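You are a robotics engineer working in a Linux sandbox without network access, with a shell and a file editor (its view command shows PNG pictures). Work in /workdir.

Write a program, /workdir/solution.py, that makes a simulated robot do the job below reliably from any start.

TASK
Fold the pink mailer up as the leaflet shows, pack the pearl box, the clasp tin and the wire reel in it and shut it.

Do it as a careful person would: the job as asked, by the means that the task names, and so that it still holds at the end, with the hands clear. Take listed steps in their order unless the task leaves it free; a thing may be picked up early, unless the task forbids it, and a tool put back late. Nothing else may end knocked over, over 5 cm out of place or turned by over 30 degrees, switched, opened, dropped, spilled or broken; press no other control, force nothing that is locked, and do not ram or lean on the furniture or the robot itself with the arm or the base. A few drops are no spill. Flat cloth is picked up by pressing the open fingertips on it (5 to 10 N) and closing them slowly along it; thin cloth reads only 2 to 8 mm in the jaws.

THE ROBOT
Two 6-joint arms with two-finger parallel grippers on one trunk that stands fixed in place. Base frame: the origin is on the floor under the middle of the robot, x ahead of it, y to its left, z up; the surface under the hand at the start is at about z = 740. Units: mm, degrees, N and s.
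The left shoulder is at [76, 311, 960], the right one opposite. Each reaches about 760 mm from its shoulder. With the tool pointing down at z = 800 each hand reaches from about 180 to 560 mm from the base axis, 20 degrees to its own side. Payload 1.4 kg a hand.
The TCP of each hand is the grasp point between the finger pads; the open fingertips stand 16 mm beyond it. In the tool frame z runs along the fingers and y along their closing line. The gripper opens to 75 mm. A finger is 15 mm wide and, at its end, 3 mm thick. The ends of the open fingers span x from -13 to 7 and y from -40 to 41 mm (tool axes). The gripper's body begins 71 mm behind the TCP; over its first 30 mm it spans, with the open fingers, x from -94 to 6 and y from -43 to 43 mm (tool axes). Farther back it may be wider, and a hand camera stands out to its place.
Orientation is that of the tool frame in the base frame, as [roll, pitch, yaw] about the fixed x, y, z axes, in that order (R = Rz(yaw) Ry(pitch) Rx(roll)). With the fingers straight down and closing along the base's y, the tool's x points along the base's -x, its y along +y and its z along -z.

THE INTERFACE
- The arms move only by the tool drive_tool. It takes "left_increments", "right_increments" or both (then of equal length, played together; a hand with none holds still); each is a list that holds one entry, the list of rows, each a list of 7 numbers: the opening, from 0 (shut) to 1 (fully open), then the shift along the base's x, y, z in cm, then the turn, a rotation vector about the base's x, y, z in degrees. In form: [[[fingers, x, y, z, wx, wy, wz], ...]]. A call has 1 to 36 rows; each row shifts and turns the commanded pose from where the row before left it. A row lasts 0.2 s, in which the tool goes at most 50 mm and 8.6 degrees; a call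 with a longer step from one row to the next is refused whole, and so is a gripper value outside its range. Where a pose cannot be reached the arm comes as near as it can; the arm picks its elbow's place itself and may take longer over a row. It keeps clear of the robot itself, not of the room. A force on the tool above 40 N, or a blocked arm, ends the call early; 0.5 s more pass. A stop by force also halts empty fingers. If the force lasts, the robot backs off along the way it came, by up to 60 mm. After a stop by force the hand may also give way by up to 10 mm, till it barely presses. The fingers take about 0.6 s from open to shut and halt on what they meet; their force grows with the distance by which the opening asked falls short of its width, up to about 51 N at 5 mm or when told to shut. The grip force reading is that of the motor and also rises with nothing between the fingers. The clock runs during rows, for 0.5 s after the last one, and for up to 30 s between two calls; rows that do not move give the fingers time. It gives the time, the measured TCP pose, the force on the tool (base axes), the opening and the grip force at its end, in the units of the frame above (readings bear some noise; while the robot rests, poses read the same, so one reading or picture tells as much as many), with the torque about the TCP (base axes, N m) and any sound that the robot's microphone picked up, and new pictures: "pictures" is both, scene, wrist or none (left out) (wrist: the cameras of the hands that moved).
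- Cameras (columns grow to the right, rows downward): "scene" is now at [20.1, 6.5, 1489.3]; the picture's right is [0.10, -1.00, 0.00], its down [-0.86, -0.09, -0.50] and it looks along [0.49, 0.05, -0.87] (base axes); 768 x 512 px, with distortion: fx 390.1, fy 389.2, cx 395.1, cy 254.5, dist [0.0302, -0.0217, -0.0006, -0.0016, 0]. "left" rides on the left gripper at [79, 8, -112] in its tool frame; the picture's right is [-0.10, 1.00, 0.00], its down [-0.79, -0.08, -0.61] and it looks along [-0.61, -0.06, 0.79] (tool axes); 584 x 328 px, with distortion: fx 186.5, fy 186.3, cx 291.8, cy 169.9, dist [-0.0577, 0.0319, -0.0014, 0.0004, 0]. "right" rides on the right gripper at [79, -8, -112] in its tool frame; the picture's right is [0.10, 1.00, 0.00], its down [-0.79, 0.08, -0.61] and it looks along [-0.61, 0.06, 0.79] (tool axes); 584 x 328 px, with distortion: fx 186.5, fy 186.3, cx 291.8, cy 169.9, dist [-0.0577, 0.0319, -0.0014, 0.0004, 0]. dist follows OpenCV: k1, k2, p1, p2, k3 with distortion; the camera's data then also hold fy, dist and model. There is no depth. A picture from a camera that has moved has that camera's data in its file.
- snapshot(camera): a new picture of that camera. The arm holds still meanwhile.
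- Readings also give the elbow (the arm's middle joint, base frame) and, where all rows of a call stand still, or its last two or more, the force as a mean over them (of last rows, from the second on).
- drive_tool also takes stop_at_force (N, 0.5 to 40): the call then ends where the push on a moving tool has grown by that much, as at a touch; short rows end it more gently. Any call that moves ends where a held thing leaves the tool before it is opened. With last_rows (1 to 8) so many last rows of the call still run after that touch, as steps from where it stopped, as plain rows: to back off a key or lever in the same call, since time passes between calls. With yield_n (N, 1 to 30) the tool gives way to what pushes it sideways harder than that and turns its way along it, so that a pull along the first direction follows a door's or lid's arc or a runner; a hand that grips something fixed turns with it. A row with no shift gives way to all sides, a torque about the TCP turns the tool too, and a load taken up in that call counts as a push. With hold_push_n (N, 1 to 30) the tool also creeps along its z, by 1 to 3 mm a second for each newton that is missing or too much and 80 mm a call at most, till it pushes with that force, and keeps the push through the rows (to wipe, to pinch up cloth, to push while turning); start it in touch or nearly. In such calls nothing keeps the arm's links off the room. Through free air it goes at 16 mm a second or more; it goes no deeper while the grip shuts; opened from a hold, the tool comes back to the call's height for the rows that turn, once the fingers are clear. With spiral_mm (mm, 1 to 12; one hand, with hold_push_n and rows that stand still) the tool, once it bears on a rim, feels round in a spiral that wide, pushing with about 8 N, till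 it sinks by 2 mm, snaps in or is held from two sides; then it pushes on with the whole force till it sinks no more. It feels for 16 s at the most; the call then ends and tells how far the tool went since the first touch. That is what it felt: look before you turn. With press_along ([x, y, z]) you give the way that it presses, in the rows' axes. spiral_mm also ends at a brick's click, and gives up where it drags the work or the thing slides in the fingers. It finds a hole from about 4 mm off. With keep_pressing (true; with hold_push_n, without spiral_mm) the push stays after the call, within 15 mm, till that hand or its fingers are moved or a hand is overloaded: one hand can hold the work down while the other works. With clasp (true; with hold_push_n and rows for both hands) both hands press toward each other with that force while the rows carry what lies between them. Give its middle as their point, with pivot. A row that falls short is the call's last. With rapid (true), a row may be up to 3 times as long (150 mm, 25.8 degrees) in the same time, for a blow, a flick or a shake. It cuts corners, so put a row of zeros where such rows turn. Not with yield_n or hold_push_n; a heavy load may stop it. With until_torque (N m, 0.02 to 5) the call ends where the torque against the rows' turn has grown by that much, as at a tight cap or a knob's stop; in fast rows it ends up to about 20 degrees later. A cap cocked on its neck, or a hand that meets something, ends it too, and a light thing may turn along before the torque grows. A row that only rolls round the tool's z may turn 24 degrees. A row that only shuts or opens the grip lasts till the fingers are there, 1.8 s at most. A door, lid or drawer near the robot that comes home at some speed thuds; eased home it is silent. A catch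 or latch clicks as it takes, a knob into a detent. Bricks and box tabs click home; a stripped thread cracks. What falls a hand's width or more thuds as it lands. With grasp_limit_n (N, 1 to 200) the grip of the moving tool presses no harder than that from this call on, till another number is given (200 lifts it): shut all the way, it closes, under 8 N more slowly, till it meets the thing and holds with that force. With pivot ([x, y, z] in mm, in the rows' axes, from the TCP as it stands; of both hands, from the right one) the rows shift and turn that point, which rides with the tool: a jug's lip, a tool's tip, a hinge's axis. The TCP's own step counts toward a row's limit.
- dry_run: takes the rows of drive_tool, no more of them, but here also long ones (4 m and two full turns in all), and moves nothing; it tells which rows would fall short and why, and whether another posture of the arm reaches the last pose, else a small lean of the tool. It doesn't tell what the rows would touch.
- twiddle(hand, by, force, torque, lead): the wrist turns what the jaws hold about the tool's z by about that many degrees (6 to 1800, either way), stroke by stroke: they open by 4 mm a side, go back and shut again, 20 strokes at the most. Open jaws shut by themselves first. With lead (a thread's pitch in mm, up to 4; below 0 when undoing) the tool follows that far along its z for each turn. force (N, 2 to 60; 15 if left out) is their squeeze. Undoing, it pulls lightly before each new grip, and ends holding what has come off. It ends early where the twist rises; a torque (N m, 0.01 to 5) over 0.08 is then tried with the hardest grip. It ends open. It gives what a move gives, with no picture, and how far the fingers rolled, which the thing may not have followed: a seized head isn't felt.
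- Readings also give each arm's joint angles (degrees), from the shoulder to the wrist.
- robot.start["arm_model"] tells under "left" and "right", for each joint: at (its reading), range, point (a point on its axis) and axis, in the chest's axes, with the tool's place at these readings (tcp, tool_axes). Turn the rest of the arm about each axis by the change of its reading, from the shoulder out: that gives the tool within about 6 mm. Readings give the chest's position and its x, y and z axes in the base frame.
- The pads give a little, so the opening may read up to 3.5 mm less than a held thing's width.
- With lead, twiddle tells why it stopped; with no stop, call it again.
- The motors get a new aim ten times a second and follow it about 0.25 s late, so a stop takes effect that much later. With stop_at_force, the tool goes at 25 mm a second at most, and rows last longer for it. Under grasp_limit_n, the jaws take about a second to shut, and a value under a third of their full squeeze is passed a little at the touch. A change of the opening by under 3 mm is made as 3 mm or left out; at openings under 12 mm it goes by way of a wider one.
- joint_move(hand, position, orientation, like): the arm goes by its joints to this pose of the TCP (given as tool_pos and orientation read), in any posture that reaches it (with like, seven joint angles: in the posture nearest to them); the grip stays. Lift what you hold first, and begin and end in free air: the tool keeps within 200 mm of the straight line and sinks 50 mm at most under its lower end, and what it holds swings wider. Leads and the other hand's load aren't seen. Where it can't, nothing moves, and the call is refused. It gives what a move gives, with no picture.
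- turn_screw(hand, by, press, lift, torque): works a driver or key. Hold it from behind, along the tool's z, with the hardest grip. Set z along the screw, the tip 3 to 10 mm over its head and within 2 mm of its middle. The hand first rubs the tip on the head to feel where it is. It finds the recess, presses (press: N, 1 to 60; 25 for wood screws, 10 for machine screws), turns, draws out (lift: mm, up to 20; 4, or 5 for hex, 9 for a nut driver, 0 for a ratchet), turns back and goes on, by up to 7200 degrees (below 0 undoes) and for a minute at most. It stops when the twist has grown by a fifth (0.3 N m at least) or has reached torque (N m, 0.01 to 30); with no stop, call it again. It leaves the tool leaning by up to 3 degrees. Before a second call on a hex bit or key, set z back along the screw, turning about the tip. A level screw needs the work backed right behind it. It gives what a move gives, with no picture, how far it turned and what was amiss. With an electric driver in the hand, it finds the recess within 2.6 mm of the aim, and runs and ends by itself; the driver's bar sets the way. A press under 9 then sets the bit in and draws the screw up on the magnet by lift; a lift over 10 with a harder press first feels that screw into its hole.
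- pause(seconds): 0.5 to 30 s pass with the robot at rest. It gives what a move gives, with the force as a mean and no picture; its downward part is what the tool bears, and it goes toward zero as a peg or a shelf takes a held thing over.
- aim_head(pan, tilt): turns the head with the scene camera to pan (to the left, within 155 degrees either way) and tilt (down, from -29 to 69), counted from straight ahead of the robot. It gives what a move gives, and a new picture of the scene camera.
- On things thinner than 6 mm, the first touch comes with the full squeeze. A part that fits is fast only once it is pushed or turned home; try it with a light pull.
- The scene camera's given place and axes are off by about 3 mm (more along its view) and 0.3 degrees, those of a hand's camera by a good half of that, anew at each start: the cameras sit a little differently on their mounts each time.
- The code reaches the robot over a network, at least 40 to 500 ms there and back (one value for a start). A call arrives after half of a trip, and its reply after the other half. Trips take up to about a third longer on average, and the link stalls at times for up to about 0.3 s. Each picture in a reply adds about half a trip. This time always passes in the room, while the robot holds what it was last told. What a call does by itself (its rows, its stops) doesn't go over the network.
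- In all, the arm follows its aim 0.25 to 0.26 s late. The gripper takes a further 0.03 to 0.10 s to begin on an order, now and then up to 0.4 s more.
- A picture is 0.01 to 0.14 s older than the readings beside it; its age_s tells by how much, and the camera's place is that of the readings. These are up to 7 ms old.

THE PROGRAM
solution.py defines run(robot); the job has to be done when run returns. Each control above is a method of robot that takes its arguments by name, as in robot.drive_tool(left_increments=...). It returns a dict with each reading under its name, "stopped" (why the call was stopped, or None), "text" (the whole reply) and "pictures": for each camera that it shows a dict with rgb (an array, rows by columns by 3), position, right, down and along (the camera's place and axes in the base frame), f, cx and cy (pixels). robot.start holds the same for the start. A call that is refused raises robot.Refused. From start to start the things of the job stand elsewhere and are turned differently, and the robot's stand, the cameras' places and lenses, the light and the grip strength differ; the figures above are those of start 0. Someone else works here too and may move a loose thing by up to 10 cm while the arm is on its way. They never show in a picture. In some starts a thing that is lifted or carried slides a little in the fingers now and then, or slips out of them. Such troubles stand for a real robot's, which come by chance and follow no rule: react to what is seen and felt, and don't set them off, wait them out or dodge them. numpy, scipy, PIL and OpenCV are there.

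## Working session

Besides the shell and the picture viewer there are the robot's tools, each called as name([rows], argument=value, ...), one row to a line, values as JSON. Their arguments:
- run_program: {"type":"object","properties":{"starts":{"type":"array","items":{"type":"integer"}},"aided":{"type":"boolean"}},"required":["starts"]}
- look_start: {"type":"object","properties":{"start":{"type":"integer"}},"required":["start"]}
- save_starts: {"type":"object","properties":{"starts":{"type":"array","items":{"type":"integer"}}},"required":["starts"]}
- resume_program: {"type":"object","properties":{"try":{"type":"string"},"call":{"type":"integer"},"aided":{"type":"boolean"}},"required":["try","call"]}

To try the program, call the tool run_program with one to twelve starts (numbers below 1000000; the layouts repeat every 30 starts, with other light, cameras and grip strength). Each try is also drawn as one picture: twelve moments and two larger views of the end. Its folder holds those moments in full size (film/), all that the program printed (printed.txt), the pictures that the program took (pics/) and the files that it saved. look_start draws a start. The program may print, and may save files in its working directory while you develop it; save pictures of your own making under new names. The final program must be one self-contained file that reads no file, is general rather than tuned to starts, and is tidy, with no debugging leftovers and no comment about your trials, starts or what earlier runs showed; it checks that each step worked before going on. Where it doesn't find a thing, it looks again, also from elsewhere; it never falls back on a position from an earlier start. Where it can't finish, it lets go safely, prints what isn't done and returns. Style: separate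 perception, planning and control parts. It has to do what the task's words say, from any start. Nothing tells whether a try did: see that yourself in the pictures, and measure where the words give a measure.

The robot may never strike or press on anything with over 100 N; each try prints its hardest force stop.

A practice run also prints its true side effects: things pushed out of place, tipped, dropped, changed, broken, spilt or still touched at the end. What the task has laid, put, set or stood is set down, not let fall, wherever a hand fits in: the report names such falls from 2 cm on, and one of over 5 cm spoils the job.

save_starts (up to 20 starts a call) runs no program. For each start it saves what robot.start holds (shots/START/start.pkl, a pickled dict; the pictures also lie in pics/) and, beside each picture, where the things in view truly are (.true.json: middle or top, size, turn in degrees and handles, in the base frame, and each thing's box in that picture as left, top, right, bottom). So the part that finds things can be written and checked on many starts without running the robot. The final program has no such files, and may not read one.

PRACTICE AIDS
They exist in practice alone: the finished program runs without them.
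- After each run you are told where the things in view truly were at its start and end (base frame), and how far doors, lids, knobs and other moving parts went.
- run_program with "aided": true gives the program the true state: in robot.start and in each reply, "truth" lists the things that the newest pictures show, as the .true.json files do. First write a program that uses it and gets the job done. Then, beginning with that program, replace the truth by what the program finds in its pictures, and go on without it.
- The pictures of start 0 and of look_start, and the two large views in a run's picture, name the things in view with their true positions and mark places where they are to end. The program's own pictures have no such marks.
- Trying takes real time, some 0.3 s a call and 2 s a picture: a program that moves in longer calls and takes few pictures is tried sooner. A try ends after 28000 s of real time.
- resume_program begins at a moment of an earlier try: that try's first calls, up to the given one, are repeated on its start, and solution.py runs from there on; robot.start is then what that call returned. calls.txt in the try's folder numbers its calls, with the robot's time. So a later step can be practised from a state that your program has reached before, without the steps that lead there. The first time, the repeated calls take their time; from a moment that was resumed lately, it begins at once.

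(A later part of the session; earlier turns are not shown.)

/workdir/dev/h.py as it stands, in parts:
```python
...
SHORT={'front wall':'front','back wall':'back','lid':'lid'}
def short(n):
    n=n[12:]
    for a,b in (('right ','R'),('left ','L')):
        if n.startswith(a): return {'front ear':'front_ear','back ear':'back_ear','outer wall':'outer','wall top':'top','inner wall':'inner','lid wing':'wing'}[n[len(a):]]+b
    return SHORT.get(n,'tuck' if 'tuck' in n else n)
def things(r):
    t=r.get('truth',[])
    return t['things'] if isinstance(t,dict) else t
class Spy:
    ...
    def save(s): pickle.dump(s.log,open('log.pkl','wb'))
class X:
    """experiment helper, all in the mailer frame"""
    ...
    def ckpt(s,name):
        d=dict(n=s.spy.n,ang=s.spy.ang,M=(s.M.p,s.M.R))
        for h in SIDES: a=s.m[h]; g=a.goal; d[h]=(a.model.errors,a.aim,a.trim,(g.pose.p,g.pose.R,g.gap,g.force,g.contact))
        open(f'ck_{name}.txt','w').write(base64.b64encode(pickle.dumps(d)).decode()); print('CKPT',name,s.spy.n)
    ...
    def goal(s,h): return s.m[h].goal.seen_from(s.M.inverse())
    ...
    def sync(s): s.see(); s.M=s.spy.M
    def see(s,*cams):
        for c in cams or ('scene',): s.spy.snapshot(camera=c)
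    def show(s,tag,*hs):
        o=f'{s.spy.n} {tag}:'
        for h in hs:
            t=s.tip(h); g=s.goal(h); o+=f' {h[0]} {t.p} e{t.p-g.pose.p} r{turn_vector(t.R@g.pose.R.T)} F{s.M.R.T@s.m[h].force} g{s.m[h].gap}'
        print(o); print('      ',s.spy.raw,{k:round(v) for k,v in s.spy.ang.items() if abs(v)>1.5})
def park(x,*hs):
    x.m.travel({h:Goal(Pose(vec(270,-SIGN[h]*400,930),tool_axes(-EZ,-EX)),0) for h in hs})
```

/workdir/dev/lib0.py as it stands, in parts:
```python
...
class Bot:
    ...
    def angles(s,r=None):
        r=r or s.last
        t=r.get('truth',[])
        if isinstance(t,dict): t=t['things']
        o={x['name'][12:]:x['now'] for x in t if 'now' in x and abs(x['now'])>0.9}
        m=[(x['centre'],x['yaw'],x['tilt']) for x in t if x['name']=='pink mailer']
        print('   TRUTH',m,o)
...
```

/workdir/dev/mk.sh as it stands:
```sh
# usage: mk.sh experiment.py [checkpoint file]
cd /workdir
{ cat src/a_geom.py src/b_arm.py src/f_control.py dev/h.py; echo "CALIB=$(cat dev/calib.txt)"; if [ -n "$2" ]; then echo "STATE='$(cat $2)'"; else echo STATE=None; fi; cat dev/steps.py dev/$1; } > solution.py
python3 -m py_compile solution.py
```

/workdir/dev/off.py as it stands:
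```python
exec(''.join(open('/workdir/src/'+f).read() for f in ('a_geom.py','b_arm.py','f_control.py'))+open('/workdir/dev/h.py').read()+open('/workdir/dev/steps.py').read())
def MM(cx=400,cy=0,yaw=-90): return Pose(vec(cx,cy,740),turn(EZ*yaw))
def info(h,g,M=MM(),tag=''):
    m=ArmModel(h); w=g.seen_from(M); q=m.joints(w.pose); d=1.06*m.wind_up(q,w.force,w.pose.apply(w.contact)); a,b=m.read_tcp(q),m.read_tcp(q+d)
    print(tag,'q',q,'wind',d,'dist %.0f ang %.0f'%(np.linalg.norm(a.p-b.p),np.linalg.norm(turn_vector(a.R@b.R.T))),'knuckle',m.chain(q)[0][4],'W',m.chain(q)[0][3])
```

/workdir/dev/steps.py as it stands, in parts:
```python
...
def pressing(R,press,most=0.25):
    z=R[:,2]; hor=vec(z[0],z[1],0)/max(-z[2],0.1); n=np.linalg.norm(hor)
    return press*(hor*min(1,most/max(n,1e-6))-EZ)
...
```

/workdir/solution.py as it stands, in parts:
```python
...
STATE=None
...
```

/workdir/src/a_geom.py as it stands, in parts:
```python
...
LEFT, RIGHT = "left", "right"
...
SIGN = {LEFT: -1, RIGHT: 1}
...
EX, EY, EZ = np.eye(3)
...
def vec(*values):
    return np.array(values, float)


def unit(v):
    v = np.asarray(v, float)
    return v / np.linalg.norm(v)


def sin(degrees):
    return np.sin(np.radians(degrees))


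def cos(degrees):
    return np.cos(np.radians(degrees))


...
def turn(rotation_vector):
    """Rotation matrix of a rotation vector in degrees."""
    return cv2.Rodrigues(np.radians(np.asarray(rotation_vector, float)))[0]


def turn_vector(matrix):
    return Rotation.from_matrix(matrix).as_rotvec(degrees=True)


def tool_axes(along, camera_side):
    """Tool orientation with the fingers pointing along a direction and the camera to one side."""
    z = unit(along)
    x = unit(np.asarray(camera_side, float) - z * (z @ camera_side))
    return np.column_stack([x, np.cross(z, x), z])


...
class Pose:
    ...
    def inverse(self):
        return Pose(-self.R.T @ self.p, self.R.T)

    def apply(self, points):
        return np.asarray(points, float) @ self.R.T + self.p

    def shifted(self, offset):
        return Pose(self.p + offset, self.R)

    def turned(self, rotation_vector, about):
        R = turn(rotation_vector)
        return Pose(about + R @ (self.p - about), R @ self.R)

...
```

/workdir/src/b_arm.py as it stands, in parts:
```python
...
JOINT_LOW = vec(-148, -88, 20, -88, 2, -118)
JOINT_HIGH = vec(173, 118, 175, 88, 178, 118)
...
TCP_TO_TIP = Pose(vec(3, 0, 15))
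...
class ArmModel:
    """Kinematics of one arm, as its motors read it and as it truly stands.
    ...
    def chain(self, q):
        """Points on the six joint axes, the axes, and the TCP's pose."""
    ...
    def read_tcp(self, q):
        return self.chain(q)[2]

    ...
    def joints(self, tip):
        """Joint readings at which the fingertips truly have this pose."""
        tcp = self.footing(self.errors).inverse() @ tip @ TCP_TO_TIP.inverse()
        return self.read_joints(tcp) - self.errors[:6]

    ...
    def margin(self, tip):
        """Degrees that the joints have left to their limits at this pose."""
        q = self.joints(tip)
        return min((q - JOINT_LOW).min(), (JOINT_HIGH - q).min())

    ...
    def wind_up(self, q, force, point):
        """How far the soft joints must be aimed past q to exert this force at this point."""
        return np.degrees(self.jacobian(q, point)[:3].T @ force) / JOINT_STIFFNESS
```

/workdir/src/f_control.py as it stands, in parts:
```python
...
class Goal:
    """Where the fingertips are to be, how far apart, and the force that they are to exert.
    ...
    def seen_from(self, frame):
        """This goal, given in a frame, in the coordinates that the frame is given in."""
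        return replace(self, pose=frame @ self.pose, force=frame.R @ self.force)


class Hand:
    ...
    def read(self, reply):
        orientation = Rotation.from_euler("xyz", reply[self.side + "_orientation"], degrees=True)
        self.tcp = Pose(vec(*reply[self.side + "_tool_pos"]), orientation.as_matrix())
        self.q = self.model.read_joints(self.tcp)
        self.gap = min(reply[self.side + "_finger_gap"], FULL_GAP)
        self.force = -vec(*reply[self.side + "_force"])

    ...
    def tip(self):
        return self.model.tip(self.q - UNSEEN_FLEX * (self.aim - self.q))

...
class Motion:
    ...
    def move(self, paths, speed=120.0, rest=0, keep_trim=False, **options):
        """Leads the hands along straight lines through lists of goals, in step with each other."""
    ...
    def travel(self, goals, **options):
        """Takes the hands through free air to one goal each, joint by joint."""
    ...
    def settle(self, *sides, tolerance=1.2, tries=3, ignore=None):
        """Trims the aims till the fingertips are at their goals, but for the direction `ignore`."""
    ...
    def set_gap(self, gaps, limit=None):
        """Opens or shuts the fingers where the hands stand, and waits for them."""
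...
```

View /workdir/pics/t.png

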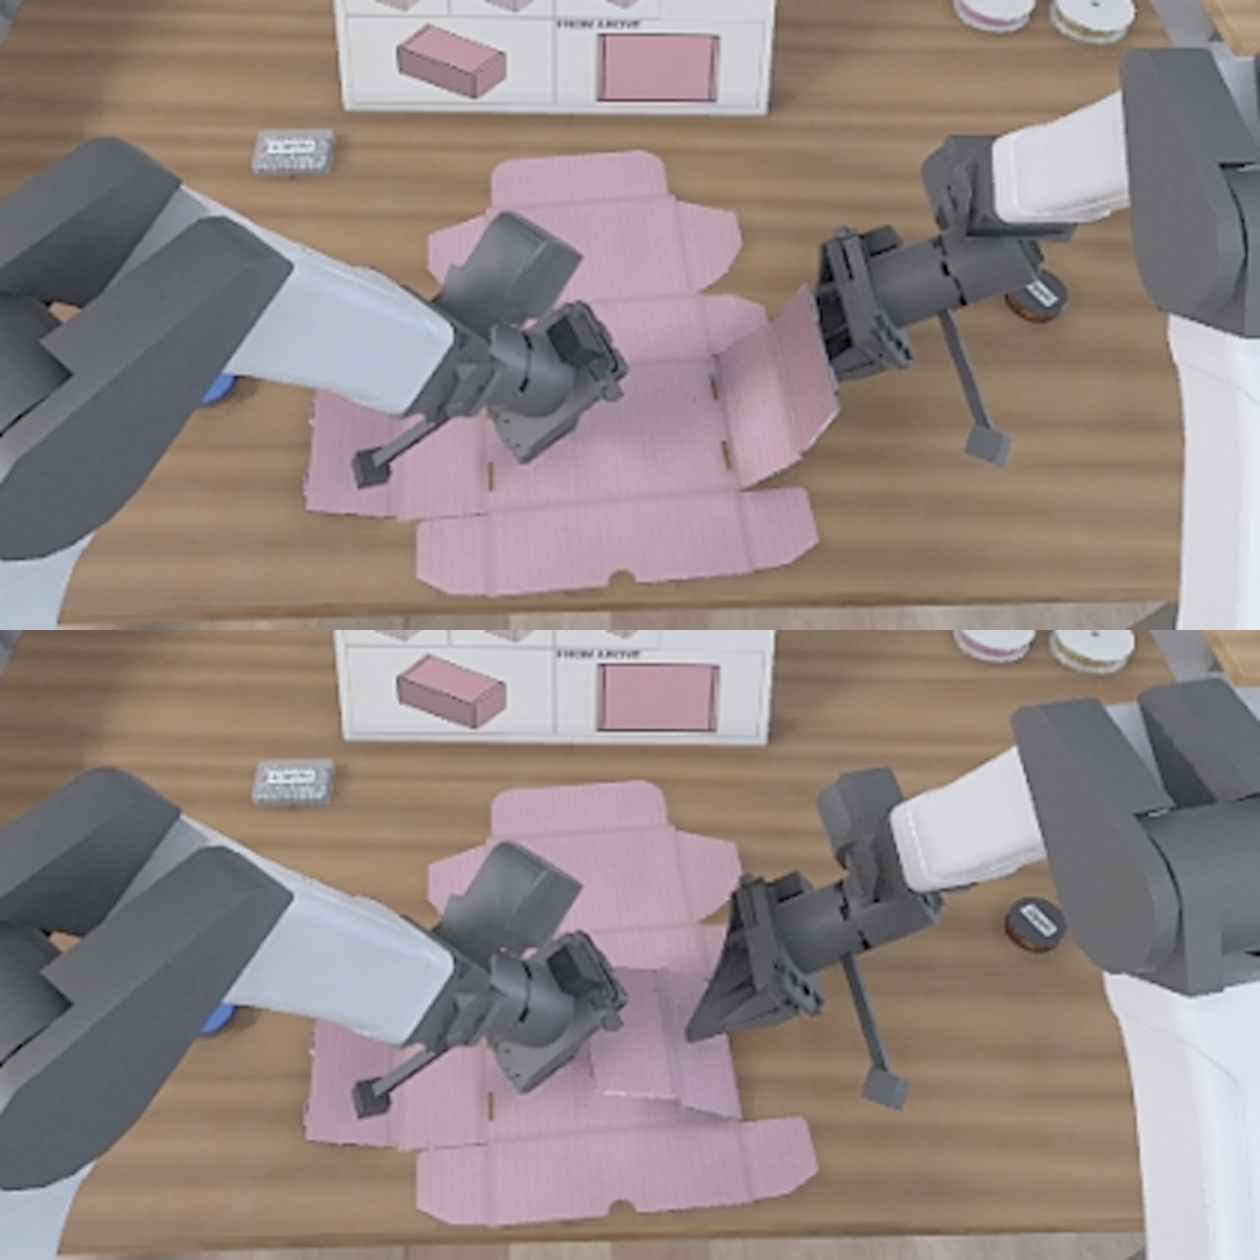

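```bash
cd /workdir; cat > src/c_mailer.py <<'E'
# ======================================================================================
# Model of the mailer
# ======================================================================================

CARD = 3.0
HALF_WIDTH, HALF_DEPTH, WALL = 98.2, 56.5, 63.0
FRONT, BACK = "front", "back"
END_SIGN = {FRONT: -1, BACK: 1}


@dataclass
class Panel:
    """A panel of the flat blank: it hangs on its parent by a crease and reaches outward from it."""
    parent: str
    crease: np.ndarray
    outward: np.ndarray
    outline: np.ndarray

    @property
    def axis(self):
        return np.cross(self.outward, EZ)

    @property
    def length(self):
        return ((self.outline - self.crease) @ self.outward).max()


def blank_panels():
    def panel(parent, crease, outward, outline):
        return Panel(parent, vec(*crease, 0), outward, np.array([(x, y, 0.0) for x, y in outline]))

    def mirrored(half):
        return half + [(-x, y) for x, y in half[::-1]]

    notch = [(11.5 * sin(a), -119.5 + 11.5 * cos(a)) for a in (12, 38, 64, 90)]
    corner = [(63 + 20 * cos(a), 266 + 20 * sin(a)) for a in np.linspace(0, 90, 5)]
    ear = [(95, 58.5), (143, 58.5), (147, 62), (147, 104), (124, 118), (95, 118)]
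    panels = {
        "base": panel(None, (0, 0), EY, mirrored([(98.2, -56.5), (98.2, 56.5)])),
        "front wall": panel("base", (0, -56.5), -EY, mirrored(notch + [(95, -119.5), (95, -56.5)])),
        "back wall": panel("base", (0, 56.5), EY, mirrored([(95, 56.5), (95, 119.5)])),
        "lid": panel("back wall", (0, 119.5), EY, mirrored([(87, 119.5), (87, 229)])),
        "tuck": panel("lid", (0, 229), EY, mirrored([(83, 229)] + corner))}
    for side, sign in SIGN.items():
        for name, parent, crease, outline in (
                ("front ear", "front wall", (95, -88), [(x, -y) for x, y in ear[::-1]]),
                ("back ear", "back wall", (95, 88), ear),
                ("outer wall", "base", (98.2, 0),
                 [(98.2, -57.5), (161.2, -57.5), (161.2, 57.5), (98.2, 57.5)]),
                ("wall top", side + " outer wall", (161.2, 0),
                 [(161.2, -57.5), (168.1, -54), (168.1, 54), (161.2, 57.5)]),
                ("inner wall", side + " wall top", (168.1, 0),
                 [(168.1, -54), (230, -52), (230, 52), (168.1, 54)]),
                ("lid wing", "lid", (87, 190),
                 [(87, 122), (100, 126), (114, 136), (127, 152), (137, 173), (138, 207), (87, 224)])):
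            panels[f"{side} {name}"] = panel(parent, (sign * crease[0], crease[1]), sign * EX,
                                             [(sign * x, y) for x, y in outline[::sign]])
    return panels


PANELS = blank_panels()
CREASES = [name for name in PANELS if name != "base"]


@dataclass
class Mailer:
    """Where the mailer lies and how far each crease is folded."""
    frame: Pose
    angles: dict = field(default_factory=lambda: dict.fromkeys(CREASES, 0.0))

    def folded(self, angles):
        return Mailer(self.frame, {**self.angles, **angles})

    def placements(self):
        """For each panel, the pose that takes its middle plane from the blank to the mailer's frame."""
        poses = {"base": Pose(EZ * CARD / 2)}
        for name in CREASES:
            panel = PANELS[name]
            fold = Pose(np.zeros(3)).turned(panel.axis * self.angles[name], panel.crease)
            poses[name] = poses[panel.parent] @ fold
        return poses

    def face(self, name):
        """A panel's frame: at its crease, x along the crease, y outward, z the way it folds."""
        panel = PANELS[name]
        return self.placements()[name] @ Pose(panel.crease, np.column_stack([panel.axis, panel.outward, EZ]))


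E
cat > dev/clear.py <<'E'
# offline clearance checker
exec(''.join(open('/workdir/src/'+f).read() for f in ('a_geom.py','b_arm.py','c_mailer.py','f_control.py')))
np.set_printoptions(precision=0, suppress=True, linewidth=200)
def slant(h,azimuth,elevation,roll=0):
    s=SIGN[h]; z=vec(-s*sin(azimuth)*cos(elevation),cos(azimuth)*cos(elevation),-sin(elevation))
    side=vec(-s*cos(azimuth),-sin(azimuth),0); below=vec(s*sin(azimuth)*sin(elevation),-cos(azimuth)*sin(elevation),-cos(elevation))
    return tool_axes(z,below*cos(roll)+side*sin(roll))
def MM(cx=400,cy=0,yaw=-90): return Pose(vec(cx,cy,740),turn(EZ*yaw))
def _box(x,y,z,st=9):
    g=[np.linspace(a,b,max(2,int((b-a)/st)+2)) for a,b in (x,y,z)]
    P=np.stack(np.meshgrid(*g),-1).reshape(-1,3); m=np.zeros(len(P),bool)
    for k,(a,b) in enumerate((x,y,z)): m|=(P[:,k]==a)|(P[:,k]==b)
    return P[m]
def _cyl(a,b,r,st=12):
    a=vec(*a);b=vec(*b);d=unit(b-a);u=unit(np.cross(d,vec(.3,.5,.81)));v=np.cross(d,u)
    return np.array([a+(b-a)*t+r*(u*cos(p)+v*sin(p)) for t in np.linspace(0,1,int(np.linalg.norm(b-a)/st)+2) for p in np.linspace(0,360,max(4,int(6.3*r/st)),endpoint=False)])
def hand_parts(h,gap):
    def fing(ds):
        F=[]
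        for d in ds:
            th=3+d*0.17
            for x in np.linspace(-5-0.95*d,4,int(d/7)+3):
                for y in (0,th):
                    F+=[(x,gap/2+y,-d),(x,-gap/2-y,-d)]
        return np.array(F)
    cy=-8*SIGN[h]
    return dict(tip=fing([0,4,8]),finger=fing(np.linspace(16,87,13)),body=_box((-97,3),(-43,43),(-117,-87)),motor=_cyl((-47,0,-117),(-47,0,-215),31),
                cam=np.vstack([_box((62,92),(cy-13,cy+13),(-150,-124)),_cyl((-20,0,-150),(70,cy,-138),5)]))
def hand_pts(h,g,M):
    m=ArmModel(h); w=M@g.pose; q=m.joints(w); pts=m.chain(q)[0]; Mi=M.inverse()
    P={k:g.pose.apply(v) for k,v in hand_parts(h,g.gap).items()}
    P['wrist']=Mi.apply(_cyl(pts[4]+0.35*(pts[4]-pts[3]),pts[3]+0.4*(pts[3]-pts[4]),36)); P['fore']=Mi.apply(_cyl(pts[3],pts[3]+0.8*(pts[2]-pts[3]),36,18))
    return P,q
def pdist(P,name,pose):
    L=pose.inverse().apply(P); O=PANELS[name].outline[:,:2]; A=O; B=np.roll(O,-1,0); E=B-A; D=L[:,None,:2]-A
    t=np.clip((D*E).sum(-1)/(E*E).sum(-1),0,1); d=np.linalg.norm(D-t[...,None]*E,axis=-1).min(1)
    ins=(((A[:,1]>L[:,1:2])!=(B[:,1]>L[:,1:2]))&(L[:,:1]<A[:,0]+(L[:,1:2]-A[:,1])*E[:,0]/(E[:,1]+1e-9))).sum(1)%2==1
    d[ins]=0; r=np.hypot(d,L[:,2]).min()-1.5
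    z=L[ins,2]
    if len(z) and z.min()<0<z.max() and r<5: r=-min(-z.min(),z.max())
    return r
def check(goals,ang={},M=MM(),tag='',thr=12,quiet=False):
    from scipy.spatial import cKDTree
    pl=Mailer(M).folded(ang).placements(); H={}; out=[]; o=''
    for h,g in goals.items():
        H[h],q=hand_pts(h,g,M); m=ArmModel(h); w=g.seen_from(M); d=1.06*m.wind_up(q,w.force,w.pose.apply(w.contact))
        mg=min(m.margin(w.pose),(q+d-JOINT_LOW).min(),(JOINT_HIGH-q-d).min(),q[2]-35)
        o+=f' {h[0]} q{q} mg{mg:.0f} wind{np.linalg.norm(m.read_tcp(q).p-m.read_tcp(q+d).p):.0f}'; out.append((mg+5,h[0]+'.joint'))
        for k,P in H[h].items():
            if k=='tip': continue
            if k!='finger': out.append((P[:,2].min(),f'{h[0]}.{k}-table'))
            W=M.apply(P); out.append((np.hypot(np.maximum(W[:,0]-156,0),np.maximum(abs(W[:,2]-886)-7,0)).min(),f'{h[0]}.{k}-plate'))
            for n in PANELS:
                if k=='finger' and pl[n].apply(PANELS[n].outline)[:,2].max()<4: continue
                out.append((pdist(P,n,pl[n])+(5 if k=='finger' else 0),f'{h[0]}.{k}-{n}'))
    if len(H)==2:
        T={k:cKDTree(v) for k,v in H[RIGHT].items()}
        for a,P in H[LEFT].items():
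            for b in T: out.append((T[b].query(P)[0].min()-10,f'{a}-{b}'))
    out.sort()
    if not quiet: print(tag,o,'|',', '.join(f'{n} {d:.0f}' for d,n in out if d<thr and 'joint' not in n))
    return out
def behind(name,ang,along,r,R,torque=0,lift=4.5,gap=0):
    f=Mailer(None).folded(ang).face(name)
    return Goal(Pose(f.apply(vec(along,r,-lift)),R),gap,f.R[:,2]*torque/r)
E
cat > dev/t.py <<'E'
exec(open('/workdir/dev/clear.py').read())
import itertools
pre={'right inner wall':20,'left inner wall':20}
res=[]
for top in (150,):
  for x,y,az,el,ro in itertools.product((0,30),(-10,-25,-40),(0,20,40,60,80),(30,38),(90,-90)):
    g=Goal(Pose(vec(x,y,3),slant(LEFT,az,el,ro)),0,pressing(slant(LEFT,az,el,ro),15) if 0 else vec(0,0,-15))
    o=check({LEFT:g},{**pre,'back wall':top},MM(400),quiet=True); res.append((o[0][0],x,y,az,el,ro,o[:3]))
for r in sorted(res,key=lambda r:-r[0])[:8]: print(r[:6],[(round(a),b) for a,b in r[6]])
E
time python3 dev/t.py
```

```text
(np.float64(0.0), 0, -40, 0, 30, -90) [(0, 'l.fore-plate'), (0, 'l.wrist-plate'), (2, 'l.body-lid')]
(np.float64(0.0), 30, -40, 0, 30, -90) [(0, 'l.fore-plate'), (0, 'l.wrist-plate'), (2, 'l.body-lid')]
(np.float64(-0.4690857565649935), 0, -40, 20, 30, -90) [(0, 'l.body-tuck'), (0, 'l.fore-plate'), (0, 'l.wrist-plate')]
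(np.float64(-0.4690857565649935), 30, -40, 20, 30, -90) [(0, 'l.body-tuck'), (0, 'l.fore-plate'), (0, 'l.wrist-plate')]
(np.float64(-3.549038105676665), 30, -25, 0, 30, -90) [(-4, 'l.body-lid'), (-4, 'l.body-right lid wing'), (-4, 'l.body-tuck')]
(np.float64(-3.5490381056766793), 0, -25, 0, 30, -90) [(-4, 'l.body-right lid wing'), (-4, 'l.body-lid'), (-4, 'l.body-tuck')]
(np.float64(-5.646333497938059), 0, -25, 0, 30, 90) [(-6, 'l.joint'), (-4, 'l.body-left lid wing'), (-4, 'l.body-lid')]
(np.float64(-6.4690857565649935), 0, -25, 20, 30, -90) [(-6, 'l.body-tuck'), (-6, 'l.body-lid'), (0, 'l.fore-plate')]
real	0m3.553s
user	0m3.554s
sys	0m0.075s
```

```bash
cd /workdir; cat > dev/t.py <<'E'
exec(open('/workdir/dev/clear.py').read())
import itertools
pre={'right inner wall':20,'left inner wall':20}
def best(cands,f,n=5):
    res=[]
    for c in cands:
        o=sorted(sum(f(*c),[])); res.append((o[0][0],c,o[:3]))
    for r in sorted(res,key=lambda r:-r[0])[:n]: print(r[1],[(round(a),b) for a,b in r[2]])
def f(x,y,az,el,ro):
    g=Goal(Pose(vec(x,y,3),slant(LEFT,az,el,ro)),0,vec(0,0,-15))
    return [check({LEFT:g},{**pre,'back wall':a},MM(400),quiet=True) for a in (110,)]
best(itertools.product((0,30),(-10,),(0,20,40,60),(40,50,60),(90,45,0,-45,-90)),f,8)
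print('front holder')
def f(x,y,az,el,ro):
    g=Goal(Pose(vec(x,y,3),slant(LEFT,az,el,ro)),0,vec(0,0,-15))
    return [check({LEFT:g},{**pre,'back wall':90,'front wall':a},MM(400),quiet=True) for a in (60,90,120,152)]
best(itertools.product((-60,-20),(10,25),(50,70,90),(45,60),(45,0,-45,-70)),f,8)
E
time python3 dev/t.py
```

```text
(0, -10, 0, 50, -90) [(39, 'l.body-front wall'), (39, 'l.body-right front ear'), (42, 'l.body-table')]
(0, -10, 20, 50, -90) [(39, 'l.body-front wall'), (42, 'l.body-table'), (48, 'l.body-lid')]
(30, -10, 0, 50, -90) [(39, 'l.body-front wall'), (39, 'l.body-right front ear'), (42, 'l.body-table')]
(30, -10, 20, 50, -90) [(39, 'l.body-front wall'), (40, 'l.body-right front ear'), (42, 'l.body-table')]
(0, -10, 0, 60, -90) [(33, 'l.body-lid'), (33, 'l.body-right lid wing'), (46, 'l.body-tuck')]
(30, -10, 0, 60, -90) [(33, 'l.body-lid'), (33, 'l.body-right lid wing'), (46, 'l.body-tuck')]
(0, -10, 20, 60, -90) [(29, 'l.cam-left lid wing'), (32, 'l.body-lid'), (32, 'l.cam-lid')]
(30, -10, 20, 60, -90) [(29, 'l.cam-lid'), (32, 'l.body-lid'), (33, 'l.cam-left lid wing')]
front holder
(-60, 25, 50, 60, -45) [(8, 'l.finger-front wall'), (10, 'l.body-front wall'), (11, 'l.body-front wall')]
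(-20, 25, 50, 60, -45) [(8, 'l.finger-front wall'), (10, 'l.body-front wall'), (11, 'l.body-front wall')]
(-60, 25, 70, 60, -45) [(6, 'l.body-left front ear'), (6, 'l.body-left lid wing'), (6, 'l.body-left lid wing')]
(-20, 25, 70, 60, -45) [(3, 'l.cam-left lid wing'), (3, 'l.cam-left lid wing'), (3, 'l.cam-left lid wing')]
(-60, 10, 90, 45, 0) [(2, 'l.body-lid'), (2, 'l.body-lid'), (2, 'l.body-lid')]
(-60, 10, 90, 60, 0) [(2, 'l.body-lid'), (2, 'l.body-lid'), (2, 'l.body-lid')]
(-20, 10, 90, 60, 0) [(2, 'l.body-lid'), (2, 'l.body-lid'), (2, 'l.body-lid')]
(-20, 10, 90, 45, 0) [(2, 'l.wrist-left lid wing'), (2, 'l.wrist-left lid wing'), (2, 'l.wrist-left lid wing')]
real	0m12.131s
user	0m11.930s
sys	0m0.127s
```

```bash
cd /workdir; python3 - <<'E'
s=open('dev/h.py').read()
a=s.index('SHORT='); b=s.index('def things')
s=s[:a]+'''def short(n):
    n=n[12:]
    return 'tuck' if 'tuck' in n else n
def abbr(n): return ''.join(w[0] for w in n.split()).upper() if ' ' in n else n
'''+s[b:]
s=s.replace("{k:round(v) for k,v in s.spy.ang.items() if abs(v)>1.5}","' '.join(f'{abbr(k)}{v:.0f}' for k,v in s.spy.ang.items() if abs(v)>1.5)")
s=s.replace("print(o); print('      ',s.spy.raw,","print(o); print('      ',*s.spy.raw,")
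open('dev/h.py','w').write(s)
E
sed -i 's#src/b_arm.py src/f_control.py#src/b_arm.py src/c_mailer.py src/f_control.py#' dev/mk.sh
sed -i "s#'b_arm.py','f_control.py'#'b_arm.py','c_mailer.py','f_control.py'#" dev/off.py
cat > dev/steps.py <<'E'
STARTS= {8: [394.0, -21.0], 27: [449.0, -20.0], 15: [456.0, -76.0]}
def slant(h,azimuth,elevation,roll=0):
    s=SIGN[h]; z=vec(-s*sin(azimuth)*cos(elevation),cos(azimuth)*cos(elevation),-sin(elevation))
    side=vec(-s*cos(azimuth),-sin(azimuth),0); below=vec(s*sin(azimuth)*sin(elevation),-cos(azimuth)*sin(elevation),-cos(elevation))
    return tool_axes(z,below*cos(roll)+side*sin(roll))
def pressing(R,press,most=0.2):
    z=R[:,2]; hor=vec(z[0],z[1],0)/max(-z[2],0.1); n=np.linalg.norm(hor)
    return press*(hor*min(1,most/max(n,1e-6))-EZ)
def G(p,R,gap=0,force=(0,0,0),contact=(0,0,0)): return Goal(Pose(vec(*p),R),gap,vec(*force),vec(*contact))
def pinch_lift(x,h,edge,out,length,R0,upto=42,press=17,grip=8,off=0,tilt=3,wait=3):
    gap=min(75,length+off+8); mid=edge-out*(length+off-gap/2); axis=np.cross(out,EZ)
    P=Pose(mid,R0).turned(axis*-tilt,mid)
    s=np.sign(P.R[:,1]@-out); B=vec(0,s*gap/2,0)
    x.travel(**{h:Goal(P.shifted(EZ*60),gap)})
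    x.move(**{h:Goal(P.shifted(EZ*7),gap)}); x.m.settle(h)
    x.move(**{h:[Goal(P,gap,contact=B),Goal(P,gap,pressing(P.R,press,0.15),B*0.6)]},speed=60,keep_trim=True)
    x.m.set_gap({h:0},limit=grip)
    g=x.m[h].gap; P=Pose(x.tip(h).p,P.R); B=vec(0,s*(g/2+2),0); piv=P.apply(B)
    def at(a,f): Q=P.turned(axis*a,piv); return Goal(Q,0,pressing(Q.R,f,0.15),B)
    x.move(**{h:[at(a,press) for a in np.linspace(0,upto,6)[1:]]},keep_trim=True,speed=70,rest=wait*5); print('pinch',g,x.m[h].gap,x.m[h].force)
    gap=min(75,x.m[h].gap+12); a=upto*0.7; Q=P.turned(axis*a,piv)
    x.move(**{h:[at(a,4),Goal(Q.shifted(EZ*2),gap),Goal(Q.shifted(EZ*5),gap),Goal(Q.shifted(-Q.R[:,2]*30+EZ*10),gap),Goal(Pose(mid+EZ*75,R0),gap)]},keep_trim=True,speed=80)
def hold(x,h,at,R,press=16,gap=0,up=90):
    P=Pose(vec(*at,3),R)
    x.travel(**{h:Goal(P.shifted(-R[:,2]*up+EZ*30),gap)}); x.move(**{h:[Goal(P.shifted(-R[:,2]*up*0.3+EZ*6),gap),Goal(P.shifted(EZ*6),gap)]}); x.m.settle(h,tolerance=2)
    x.move(**{h:[Goal(P.shifted(-EZ),gap),Goal(P,gap,pressing(R,press,0.1))]},speed=80,keep_trim=True); x.show('hold',h)
def unhold(x,h,up=90):
    P=x.tip(h); g=x.goal(h).gap; x.move(**{h:[Goal(P,g),Goal(P.shifted(EZ*8),g),Goal(P.shifted(-P.R[:,2]*up+EZ*30),g)]},speed=100)
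def behind(name,ang,point,R,rest=0,lift=4.5,gap=0,lean=0):
    pan=PANELS[name]; P=Mailer(None).folded(ang).placements()[name]; a=ang[name]
    width=np.ptp(pan.outline@pan.axis); r=(vec(*point,0)-pan.crease)@pan.outward
    f=0.026*width*max(0,a-max(rest,0.52*a))/r
    return Goal(Pose(P.apply(vec(*point,-lift)),R),gap,P.R[:,2]*f+P.R@pan.outward*f*np.tan(np.radians(lean)))
E
cat > dev/e12.py <<'E'
def run(robot):
    x=X(robot,8,STATE)
    try:
        park(x,LEFT,RIGHT); x.sync()
        pinch_lift(x,RIGHT,vec(147,83,0),EX,52,slant(RIGHT,0,62),42); x.sync()
        pinch_lift(x,RIGHT,vec(147,-83,0),EX,52,slant(RIGHT,0,72),45); x.sync()
        pinch_lift(x,RIGHT,vec(230,0,0),EX,62,slant(RIGHT,0,70),45); park(x,RIGHT); x.sync()
        pinch_lift(x,LEFT,vec(-230,0,0),-EX,62,slant(LEFT,0,70),45); park(x,LEFT); x.sync(); x.show('end'); x.ckpt('pinched')
        h=RIGHT; W='front wall'
        hold(x,LEFT,(0,28),slant(LEFT,80,60,0))
        R=slant(h,85,42,90)
        x.travel(right=G((175,-90,70),R)); x.move(right=G((162,-90,6),R)); x.m.settle(h)
        x.move(right=[G((150,-90,3),R),G((136,-90,4),R),G((115,-92,16),R,0,(-1,0,1)),G((85,-98,20),R,0,(-1,0,2))],speed=60,keep_trim=True); x.see(); x.show('under',h)
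        for seq in (((45,75,42),(60,65,45),(75,55,45),(90,45,48)),((105,42,50),(120,40,52),(135,40,55)),((145,40,58),(153,40,60))):
            x.move(right=[behind(W,{W:a},(72,-106.5),slant(h,az,el,90)) for a,az,el in seq],speed=70); x.see(); x.show(f'{seq[-1][0]}',h)
        x.spy.pause(seconds=8); x.see(); x.show('held',h,LEFT)
        x.move(right=[behind(W,{W:a},(72,-106.5),slant(h,40,55,90),rest=88) for a in (135,120,105,90,75)]+[G((100,-90,110),slant(h,60,55,90))],speed=80); x.see(); x.show('off',h)
        unhold(x,LEFT); park(x,LEFT,RIGHT); x.sync(); x.show('end'); x.ckpt('front')
    finally: x.spy.save()
E
sh dev/mk.sh e12.py
python3 - <<'E'
s=open('/workdir/dev/clear.py').read()
a=s.index('def slant'); b=s.index('def MM'); s=s[:a]+"exec(open('/workdir/dev/steps.py').read())\n"+s[b:]
s=s[:s.index('def behind')]+'''import itertools
def best(cands,f,n=5):
    res=[]
    for c in cands:
        o=sorted(sum(f(*c),[])); res.append((o[0][0],c,o[:3]))
    for r in sorted(res,key=lambda r:-r[0])[:n]: print(r[1],[(round(a),b) for a,b in r[2]])
'''
open('/workdir/dev/clear.py','w').write(s)
E
cat > dev/t.py <<'E'
exec(open('/workdir/dev/clear.py').read())
pre={'right inner wall':22,'left inner wall':22}; h=RIGHT; W='front wall'
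H=G((0,28,3),slant(LEFT,80,60,0),0,(0,0,-16))
for a,az,el in ((45,75,42),(60,65,45),(75,55,45),(90,45,48),(105,42,50),(120,40,52),(135,40,55),(145,40,58),(153,40,60)):
    check({LEFT:H,h:behind(W,{W:a},(72,-106.5),slant(h,az,el,90))},{**pre,W:a},MM(390),tag=a)
E
python3 dev/t.py
```

```text
45  l q[ 36.  44.  98.  15.  70. -40.] mg63 wind90 r q[ 19.  27. 148. -27.  52.  45.] mg27 wind16 | r.finger-front wall -1, r.finger-right front ear 5
60  l q[ 36.  44.  98.  15.  70. -40.] mg63 wind90 r q[ 22.  21. 151. -29.  61.  56.] mg24 wind25 | r.finger-front wall -5, r.finger-right front ear 5
75  l q[ 36.  44.  98.  15.  70. -40.] mg63 wind90 r q[ 23.  19. 154. -34.  68.  67.] mg21 wind32 | r.finger-front wall -6, r.finger-right front ear 3
90  l q[ 36.  44.  98.  15.  70. -40.] mg63 wind90 r q[ 27.  16. 154. -31.  78.  76.] mg21 wind35 | r.finger-front wall 3, r.finger-right front ear 4
105  l q[ 36.  44.  98.  15.  70. -40.] mg63 wind90 r q[ 27.  17. 151. -26.  80.  78.] mg24 wind33 | r.finger-front wall 6, r.finger-right front ear 6
120  l q[ 36.  44.  98.  15.  70. -40.] mg63 wind90 r q[ 27.  18. 147. -23.  82.  79.] mg28 wind27 | r.finger-front wall 10, r.finger-right front ear 10
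135  l q[ 36.  44.  98.  15.  70. -40.] mg63 wind90 r q[ 26.  21. 142. -17.  82.  78.] mg33 wind21 | 
145  l q[ 36.  44.  98.  15.  70. -40.] mg63 wind90 r q[ 26.  23. 138. -12.  83.  78.] mg37 wind20 | 
153  l q[ 36.  44.  98.  15.  70. -40.] mg63 wind90 r q[ 26.  25. 135.  -9.  83.  78.] mg40 wind22 | 
```

run_program(starts=[8], aided=true)

```text
start 8: the program ran to its end; ended at 145 s after 62 calls; force stops 0; side effects: none; picture: runs/026_start8/film.png
truly, at the start (base frame, mm): pink mailer middle [394.0, -21.0, 741.0], turned -88.0 degrees; pearl box middle [666.0, 266.0, 748.0], turned 91.0 degrees; pink mailer inside top [398.0, -21.0, 743.0], turned -88.0 degrees; clasp tin middle [423.0, 296.0, 748.0], turned 148.0 degrees; wire reel middle [491.0, -398.0, 748.0], turned 29.0 degrees; pink mailer right wall top middle [400.0, -186.0, 741.0], turned to 0.0 degrees (shut 90.0, open 0.0); pink mailer right outer wall middle [399.0, -151.0, 741.0], turned to -0.0 degrees (shut 90.0, open 0.0); pink mailer right front ear middle [312.0, -144.0, 741.0], turned to -0.0 degrees (shut 90.0, open 0.0); pink mailer right inner wall middle [402.0, -220.0, 741.0], turned to 0.0 degrees (shut 90.0, open 0.0); pink mailer left front ear middle [303.0, 95.0, 741.0], turned to -0.0 degrees (shut 90.0, open 0.0); pink mailer left outer wall middle [389.0, 109.0, 741.0], turned to -0.0 degrees (shut 90.0, open 0.0); pink mailer left wall top middle [387.0, 144.0, 741.0], turned to 0.0 degrees (shut 90.0, open 0.0); pink mailer right back ear middle [485.0, -138.0, 741.0], turned to 0.0 degrees (shut 90.0, open 0.0); pink mailer left inner wall middle [386.0, 178.0, 741.0], turned to 0.0 degrees (shut 90.0, open 0.0); pink mailer front wall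 middle [306.0, -25.0, 741.0], turned to 0.0 degrees (shut 90.0, open 0.0); pink mailer left back ear middle [476.0, 102.0, 741.0], turned to 0.0 degrees (shut 90.0, open 0.0)
truly, at the end (base frame, mm): pink mailer middle [397.0, -17.0, 741.0], turned -92.0 degrees; pearl box middle [666.0, 266.0, 748.0], turned 91.0 degrees; pink mailer inside top [401.0, -17.0, 743.0], turned -92.0 degrees; clasp tin middle [423.0, 296.0, 748.0], turned 148.0 degrees; wire reel middle [491.0, -398.0, 748.0], turned 29.0 degrees; pink mailer right inner wall middle [392.0, -215.0, 750.0], turned to 16.5 degrees (shut 90.0, open 0.0); pink mailer left inner wall middle [403.0, 181.0, 750.0], turned to 16.2 degrees (shut 90.0, open 0.0); pink mailer right wall top middle [393.0, -182.0, 742.0], turned to -1.2 degrees (shut 90.0, open 0.0); pink mailer right front ear middle [307.0, -135.0, 742.0], turned to 0.0 degrees (shut 90.0, open 0.0); pink mailer right outer wall middle [394.0, -147.0, 742.0], turned to 0.3 degrees (shut 90.0, open 0.0); pink mailer left wall top middle [402.0, 148.0, 742.0], turned to -1.2 degrees (shut 90.0, open 0.0); pink mailer left front ear middle [314.0, 105.0, 742.0], turned to 0.1 degrees (shut 90.0, open 0.0); pink mailer left outer wall middle [401.0, 113.0, 742.0], turned to 0.1 degrees (shut 90.0, open 0.0); pink mailer right back ear middle [481.0, -139.0, 748.0], turned to 14.9 degrees (shut 90.0, open 0.0); pink mailer left back ear middle [487.0, 100.0, 742.0], turned to 0.2 degrees (shut 90.0, open 0.0); pink mailer front wall middle [310.0, -15.0, 742.0], turned to 0.0 degrees (shut 90.0, open 0.0)
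truly, parts that move: pink mailer right wall top turns from 90 (shut) to 0 (open) degrees: 0 at the start, -1.5 to 0.3 on the way, -1.2 at the end; pink mailer right outer wall turns from 90 (shut) to 0 (open) degrees: -0 at the start, -0.1 to 0.3 on the way, 0.3 at the end; pink mailer right front ear turns from 90 (shut) to 0 (open) degrees: -0 at the start, -0 to 1.6 on the way, 0 at the end; pink mailer right inner wall turns from 90 (shut) to 0 (open) degrees: 0 at the start, 0 to 43.4 on the way, 16.5 at the end; pink mailer left front ear turns from 90 (shut) to 0 (open) degrees: -0 at the start, -0 to 0.1 on the way, 0.1 at the end; pink mailer left outer wall turns from 90 (shut) to 0 (open) degrees: -0 at the start, -0.1 to 0.2 on the way, 0.1 at the end; pink mailer left wall top turns from 90 (shut) to 0 (open) degrees: 0 at the start, -1.5 to 0.3 on the way, -1.2 at the end; pink mailer right back ear turns from 90 (shut) to 0 (open) degrees: 0 at the start, -0.1 to 41.1 on the way, 14.9 at the end
pinch 49.7 42.0 [  1.9  -0.6 -18.3]
   ! 17 right hand out of reach, approached as far as the arm can: row 5 (row 5: the arm would meet the robot's body; short by 6.0 mm and 1.0 degrees)
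   ! 19 right hand out of reach, approached as far as the arm can: row 1 (row 1: the arm would meet the robot's body; short by 10.0 mm and 3.0 degrees)
pinch 40.3 40.3 [ 0.3  1.2 -7.8]
   ! 20 right hand out of reach, approached as far as the arm can: row 1 (row 1: the arm would meet the robot's body; short by 2.0 mm and 4.0 degrees)
pinch 57.0 50.8 [  1.5  -1.5 -17.6]
pinch 52.8 52.8 [  2.8   1.  -18.9]
41 end:
       [393.0, -23.0, 742.0] -88.0 0 RIW16 RBE15 LIW16
CKPT pinched 41
44 hold: l [ 1.5 27.9  5.2] e[ 1.5 -0.1  2.2] r[ 0.2  0.1 -0.2] F[  2.9   0.7 -17.5] g0.0
       [393.0, -23.0, 741.0] -88.0 0 RIW16 RBE15 LIW16
49 under: r [ 79.  -98.7  25.1] e[-6.  -0.7  5.1] r[-0.3  2.5  0.1] F[-0.8 -2.1  1.8] g0.0
       [397.0, -17.0, 741.0] -92.0 0 RIW16 RBE15 LIW16
51 90: r [ 72.7 -28.   72.6] e[ 0.7 33.  21.1] r[ 7.2  0.5 -3.1] F[-0.3 -0.8  0.6] g0.0
       [397.0, -17.0, 741.0] -92.0 0 RIW16 RBE15 LIW16
53 135: r [85.6 -6.6 39.9] e[13.6 17.7 -0.1] r[ 3.3 -2.7 -3. ] F[-0.5  2.5 -1.7] g0.0
       [397.0, -17.0, 741.0] -92.0 0 RIW16 RBE15 LIW16
55 153: r [ 90.4 -12.9  16.4] e[ 18.4   1.1 -11.8] r[ 0.2 -4.3 -2.3] F[-0.1 -0.8 -2.3] g0.0
       [397.0, -17.0, 741.0] -92.0 0 RIW16 RBE15 LIW16
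57 held: r [ 90.4 -12.9  16.4] e[ 18.4   1.1 -11.8] r[ 0.2 -4.3 -2.3] F[-0.1 -0.8 -2.3] g0.0 l [-2.2 31.8  5.6] e[-2.2  3.8  2.6] r[0.3 0.2 0.4] F[  1.5   1.2 -18. ] g0.0
       [397.0, -17.0, 741.0] -92.0 0 RIW16 RBE15 LIW16
59 off: r [ 99.5 -88.9 111.7] e[-0.5  1.1  1.7] r[ 0.3  0.4 -0.1] F[0.3 0.3 2. ] g0.0
       [397.0, -17.0, 741.0] -92.0 0 RIW16 RBE15 LIW16
62 end:
       [397.0, -17.0, 741.0] -92.0 0 RIW16 RBE15 LIW16
CKPT front 62
```

```bash
cd /workdir; cat > dev/e13.py <<'E'
import re
def run(robot):
    x=X(robot,8,STATE); park(x,LEFT,RIGHT); a=x.m[RIGHT]
    def probe(P,d):
        c=a.model.read_tcp(a.aim); P=P@TCP_TO_TIP.inverse()
        rows=[[0,*((P.p-c.p)/10),*turn_vector(P.R@c.R.T)]]+[[0,*(d/2),0,0,0]]*35
        t=robot.dry_run(right_increments=[[[float(v) for v in r] for r in rows]])['text']
        m=re.search(r'row (\d+)',t); return (int(m.group(1)) if m else 99),t
    first=True
    for name,R in (('vert',tool_axes(-EZ,-EX)),('el60',turn(EZ*-90)@slant(RIGHT,0,60)),('camside',tool_axes(-EZ,-EY)),('az45',turn(EZ*-90)@slant(RIGHT,45,45,90))):
      for y in (0,-140):
        o=''
        for z in (620,680,740,800):
            P=Pose(vec(420,y,z),R); n,t=probe(P,-EX); Q=P.shifted(-EX*5*(n-1))
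            if first: print(t[:400]); first=False
            q=a.model.joints(Q); pts=a.model.chain(q)[0]
            o+=f'\n   z{z} n{n} tip x{Q.p[0]:.0f} cam{Q.apply(vec(76,-8,-127))} W{pts[3]} {"body" if "body" in t[:t.find(")")] else t[t.find("("):t.find("(")+40]}'
        print(name,y,o)
E
sh dev/mk.sh e13.py
```

```text
(no output)
```

run_program(starts=[8])

```text
start 8: the program ran to its end; ended at 10 s after 33 calls; force stops 0; side effects: none; picture: runs/027_start8/film.png
truly, at the start (base frame, mm): pink mailer middle [394.0, -21.0, 741.0], turned -88.0 degrees; pearl box middle [666.0, 266.0, 748.0], turned 91.0 degrees; pink mailer inside top [398.0, -21.0, 743.0], turned -88.0 degrees; clasp tin middle [423.0, 296.0, 748.0], turned 148.0 degrees; wire reel middle [491.0, -398.0, 748.0], turned 29.0 degrees; pink mailer right wall top middle [400.0, -186.0, 741.0], turned to 0.0 degrees (shut 90.0, open 0.0); pink mailer right outer wall middle [399.0, -151.0, 741.0], turned to -0.0 degrees (shut 90.0, open 0.0); pink mailer right front ear middle [312.0, -144.0, 741.0], turned to -0.0 degrees (shut 90.0, open 0.0); pink mailer right inner wall middle [402.0, -220.0, 741.0], turned to 0.0 degrees (shut 90.0, open 0.0); pink mailer left front ear middle [303.0, 95.0, 741.0], turned to -0.0 degrees (shut 90.0, open 0.0); pink mailer left outer wall middle [389.0, 109.0, 741.0], turned to -0.0 degrees (shut 90.0, open 0.0); pink mailer left wall top middle [387.0, 144.0, 741.0], turned to 0.0 degrees (shut 90.0, open 0.0); pink mailer right back ear middle [485.0, -138.0, 741.0], turned to 0.0 degrees (shut 90.0, open 0.0); pink mailer left inner wall middle [386.0, 178.0, 741.0], turned to 0.0 degrees (shut 90.0, open 0.0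); pink mailer front wall middle [306.0, -25.0, 741.0], turned to 0.0 degrees (shut 90.0, open 0.0); pink mailer left back ear middle [476.0, 102.0, 741.0], turned to 0.0 degrees (shut 90.0, open 0.0)
truly, at the end (base frame, mm): pink mailer middle [394.0, -21.0, 741.0], turned -88.0 degrees; pearl box middle [666.0, 266.0, 748.0], turned 91.0 degrees; pink mailer inside top [398.0, -21.0, 743.0], turned -88.0 degrees; clasp tin middle [423.0, 296.0, 748.0], turned 148.0 degrees; wire reel middle [491.0, -398.0, 748.0], turned 29.0 degrees; pink mailer right inner wall middle [402.0, -220.0, 741.0], turned to 0.0 degrees (shut 90.0, open 0.0); pink mailer left inner wall middle [386.0, 178.0, 741.0], turned to 0.0 degrees (shut 90.0, open 0.0); pink mailer right wall top middle [400.0, -186.0, 741.0], turned to 0.0 degrees (shut 90.0, open 0.0); pink mailer right front ear middle [312.0, -144.0, 741.0], turned to -0.0 degrees (shut 90.0, open 0.0); pink mailer left wall top middle [387.0, 144.0, 741.0], turned to 0.0 degrees (shut 90.0, open 0.0); pink mailer right outer wall middle [399.0, -151.0, 741.0], turned to -0.0 degrees (shut 90.0, open 0.0); pink mailer left front ear middle [303.0, 95.0, 741.0], turned to -0.0 degrees (shut 90.0, open 0.0); pink mailer left outer wall middle [389.0, 109.0, 741.0], turned to -0.0 degrees (shut 90.0, open 0.0); pink mailer right back ear middle [485.0, -138.0, 741.0], turned to 0.0 degrees (shut 90.0, open 0.0); pink mailer left back ear middle [476.0, 102.0, 741.0], turned to 0.0 degrees (shut 90.0, open 0.0); pink mailer front wall middle [306.0, -25.0, 741.0], turned to 0.0 degrees (shut 90.0, open 0.0)
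truly, parts that move: pink mailer right wall top turns from 90 (shut) to 0 (open) degrees: 0 at the start, 0 to 0 on the way, 0 at the end; pink mailer right outer wall turns from 90 (shut) to 0 (open) degrees: -0 at the start, -0 to -0 on the way, -0 at the end; pink mailer right front ear turns from 90 (shut) to 0 (open) degrees: -0 at the start, -0 to -0 on the way, -0 at the end; pink mailer right inner wall turns from 90 (shut) to 0 (open) degrees: 0 at the start, 0 to 0 on the way, 0 at the end; pink mailer left front ear turns from 90 (shut) to 0 (open) degrees: -0 at the start, -0 to -0 on the way, -0 at the end; pink mailer left outer wall turns from 90 (shut) to 0 (open) degrees: -0 at the start, -0 to -0 on the way, -0 at the end; pink mailer left wall top turns from 90 (shut) to 0 (open) degrees: 0 at the start, 0 to 0 on the way, 0 at the end; pink mailer right back ear turns from 90 (shut) to 0 (open) degrees: 0 at the start, 0 to 0 on the way, 0 at the end
every row is in reach
vert 0 
   z620 n99 tip x-70 cam[-146.   -8.  747.] W[-38.1   2.3 884.8] h
   z680 n34 tip x255 cam[179.  -8. 807.] W[287.9   2.6 941.8] body
   z740 n99 tip x-70 cam[-146.   -8.  867.] W[ -36.6   -0.3 1005.2] h
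   z800 n99 tip x-70 cam[-146.   -8.  927.] W[ -35.8   -1.7 1065.4] h
vert -140 
   z620 n99 tip x-70 cam[-146. -148.  747.] W[ -37.7 -137.6  881.5] h
   z680 n33 tip x260 cam[ 184. -148.  807.] W[ 293.9 -137.1  938.8] body
   z740 n99 tip x-70 cam[-146. -148.  867.] W[ -36.2 -140.1 1002.2] h
   z800 n99 tip x-70 cam[-146. -148.  927.] W[ -35.3 -141.5 1062.6] h
el60 0 
   z620 n33 tip x260 cam[130.7  -8.  692. ] W[188.4 -11.9 879.4] body
   z680 n36 tip x245 cam[115.7  -8.  752. ] W[175.  -12.1 940.1] body
   z740 n22 tip x315 cam[185.7  -8.  812. ] W[239.7 -17.1 998. ] body
   z800 n99 tip x-70 cam[-199.3   -8.   872. ] W[-144.4   16.7 1063.1] h
el60 -140 
   z620 n30 tip x275 cam[ 145.7 -148.   692. ] W[ 192.9 -155.9  872.9] body
   z680 n35 tip x250 cam[ 120.7 -148.   752. ] W[ 171.4 -156.8  934.2] body
   z740 n23 tip x310 cam[ 180.7 -148.   812. ] W[ 224.9 -157.7  992.3] body
   z800 n99 tip x-70 cam[-199.3 -148.   872. ] W[-155.3 -122.2 1057.4] h
camside 0 
   z620 n99 tip x-70 cam[-62. -76. 747.] W[-85.3  49.2 886.5] h
   z680 n99 tip x-70 cam[-62. -76. 807.] W[-84.5  48.  946.7] h
   z740 n99 tip x-70 cam[-62. -76. 867.] W[ -83.8   46.7 1006.8] h
   z800 n99 tip x-70 cam[-62. -76. 927.] W[ -83.    45.3 1066.9] h
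camside -140 
   z620 n99 tip x-70 cam[ -62. -216.  747.] W[-85.  -90.6 883.3] h
   z680 n99 tip x-70 cam[ -62. -216.  807.] W[-84.3 -91.8 943.6] h
   z740 n99 tip x-70 cam[ -62. -216.  867.] W[ -83.4  -93.1 1003.9] h
   z800 n99 tip x-70 cam[ -62. -216.  927.] W[ -82.5  -94.4 1064.1] h
az45 0 
   z620 n25 tip x300 cam[178.8 -13.8 704.1] W[ 192.5 -157.3  803.7] body
   z680 n25 tip x300 cam[178.8 -13.8 764.1] W[ 192.9 -158.3  863.8] body
   z740 n24 tip x305 cam[183.8 -13.8 824.1] W[ 197.8 -158.7  924.1] body
   z800 n99 tip x-70 cam[-191.2  -13.8  884.1] W[-143.9 -121.3 1010.9] h
az45 -140 
   z620 n24 tip x305 cam[ 183.8 -153.8  704.1] W[ 187.4 -270.5  805.2] body
   z680 n24 tip x305 cam[ 183.8 -153.8  764.1] W[ 188.1 -271.2  865.4] body
   z740 n24 tip x305 cam[ 183.8 -153.8  824.1] W[ 188.8 -271.9  925.9] body
   z800 n34 tip x255 cam[ 133.8 -153.8  884.1] W[ 138.8 -276.7  985.9] (row 34: joint 3 at its end (1 is at the
```

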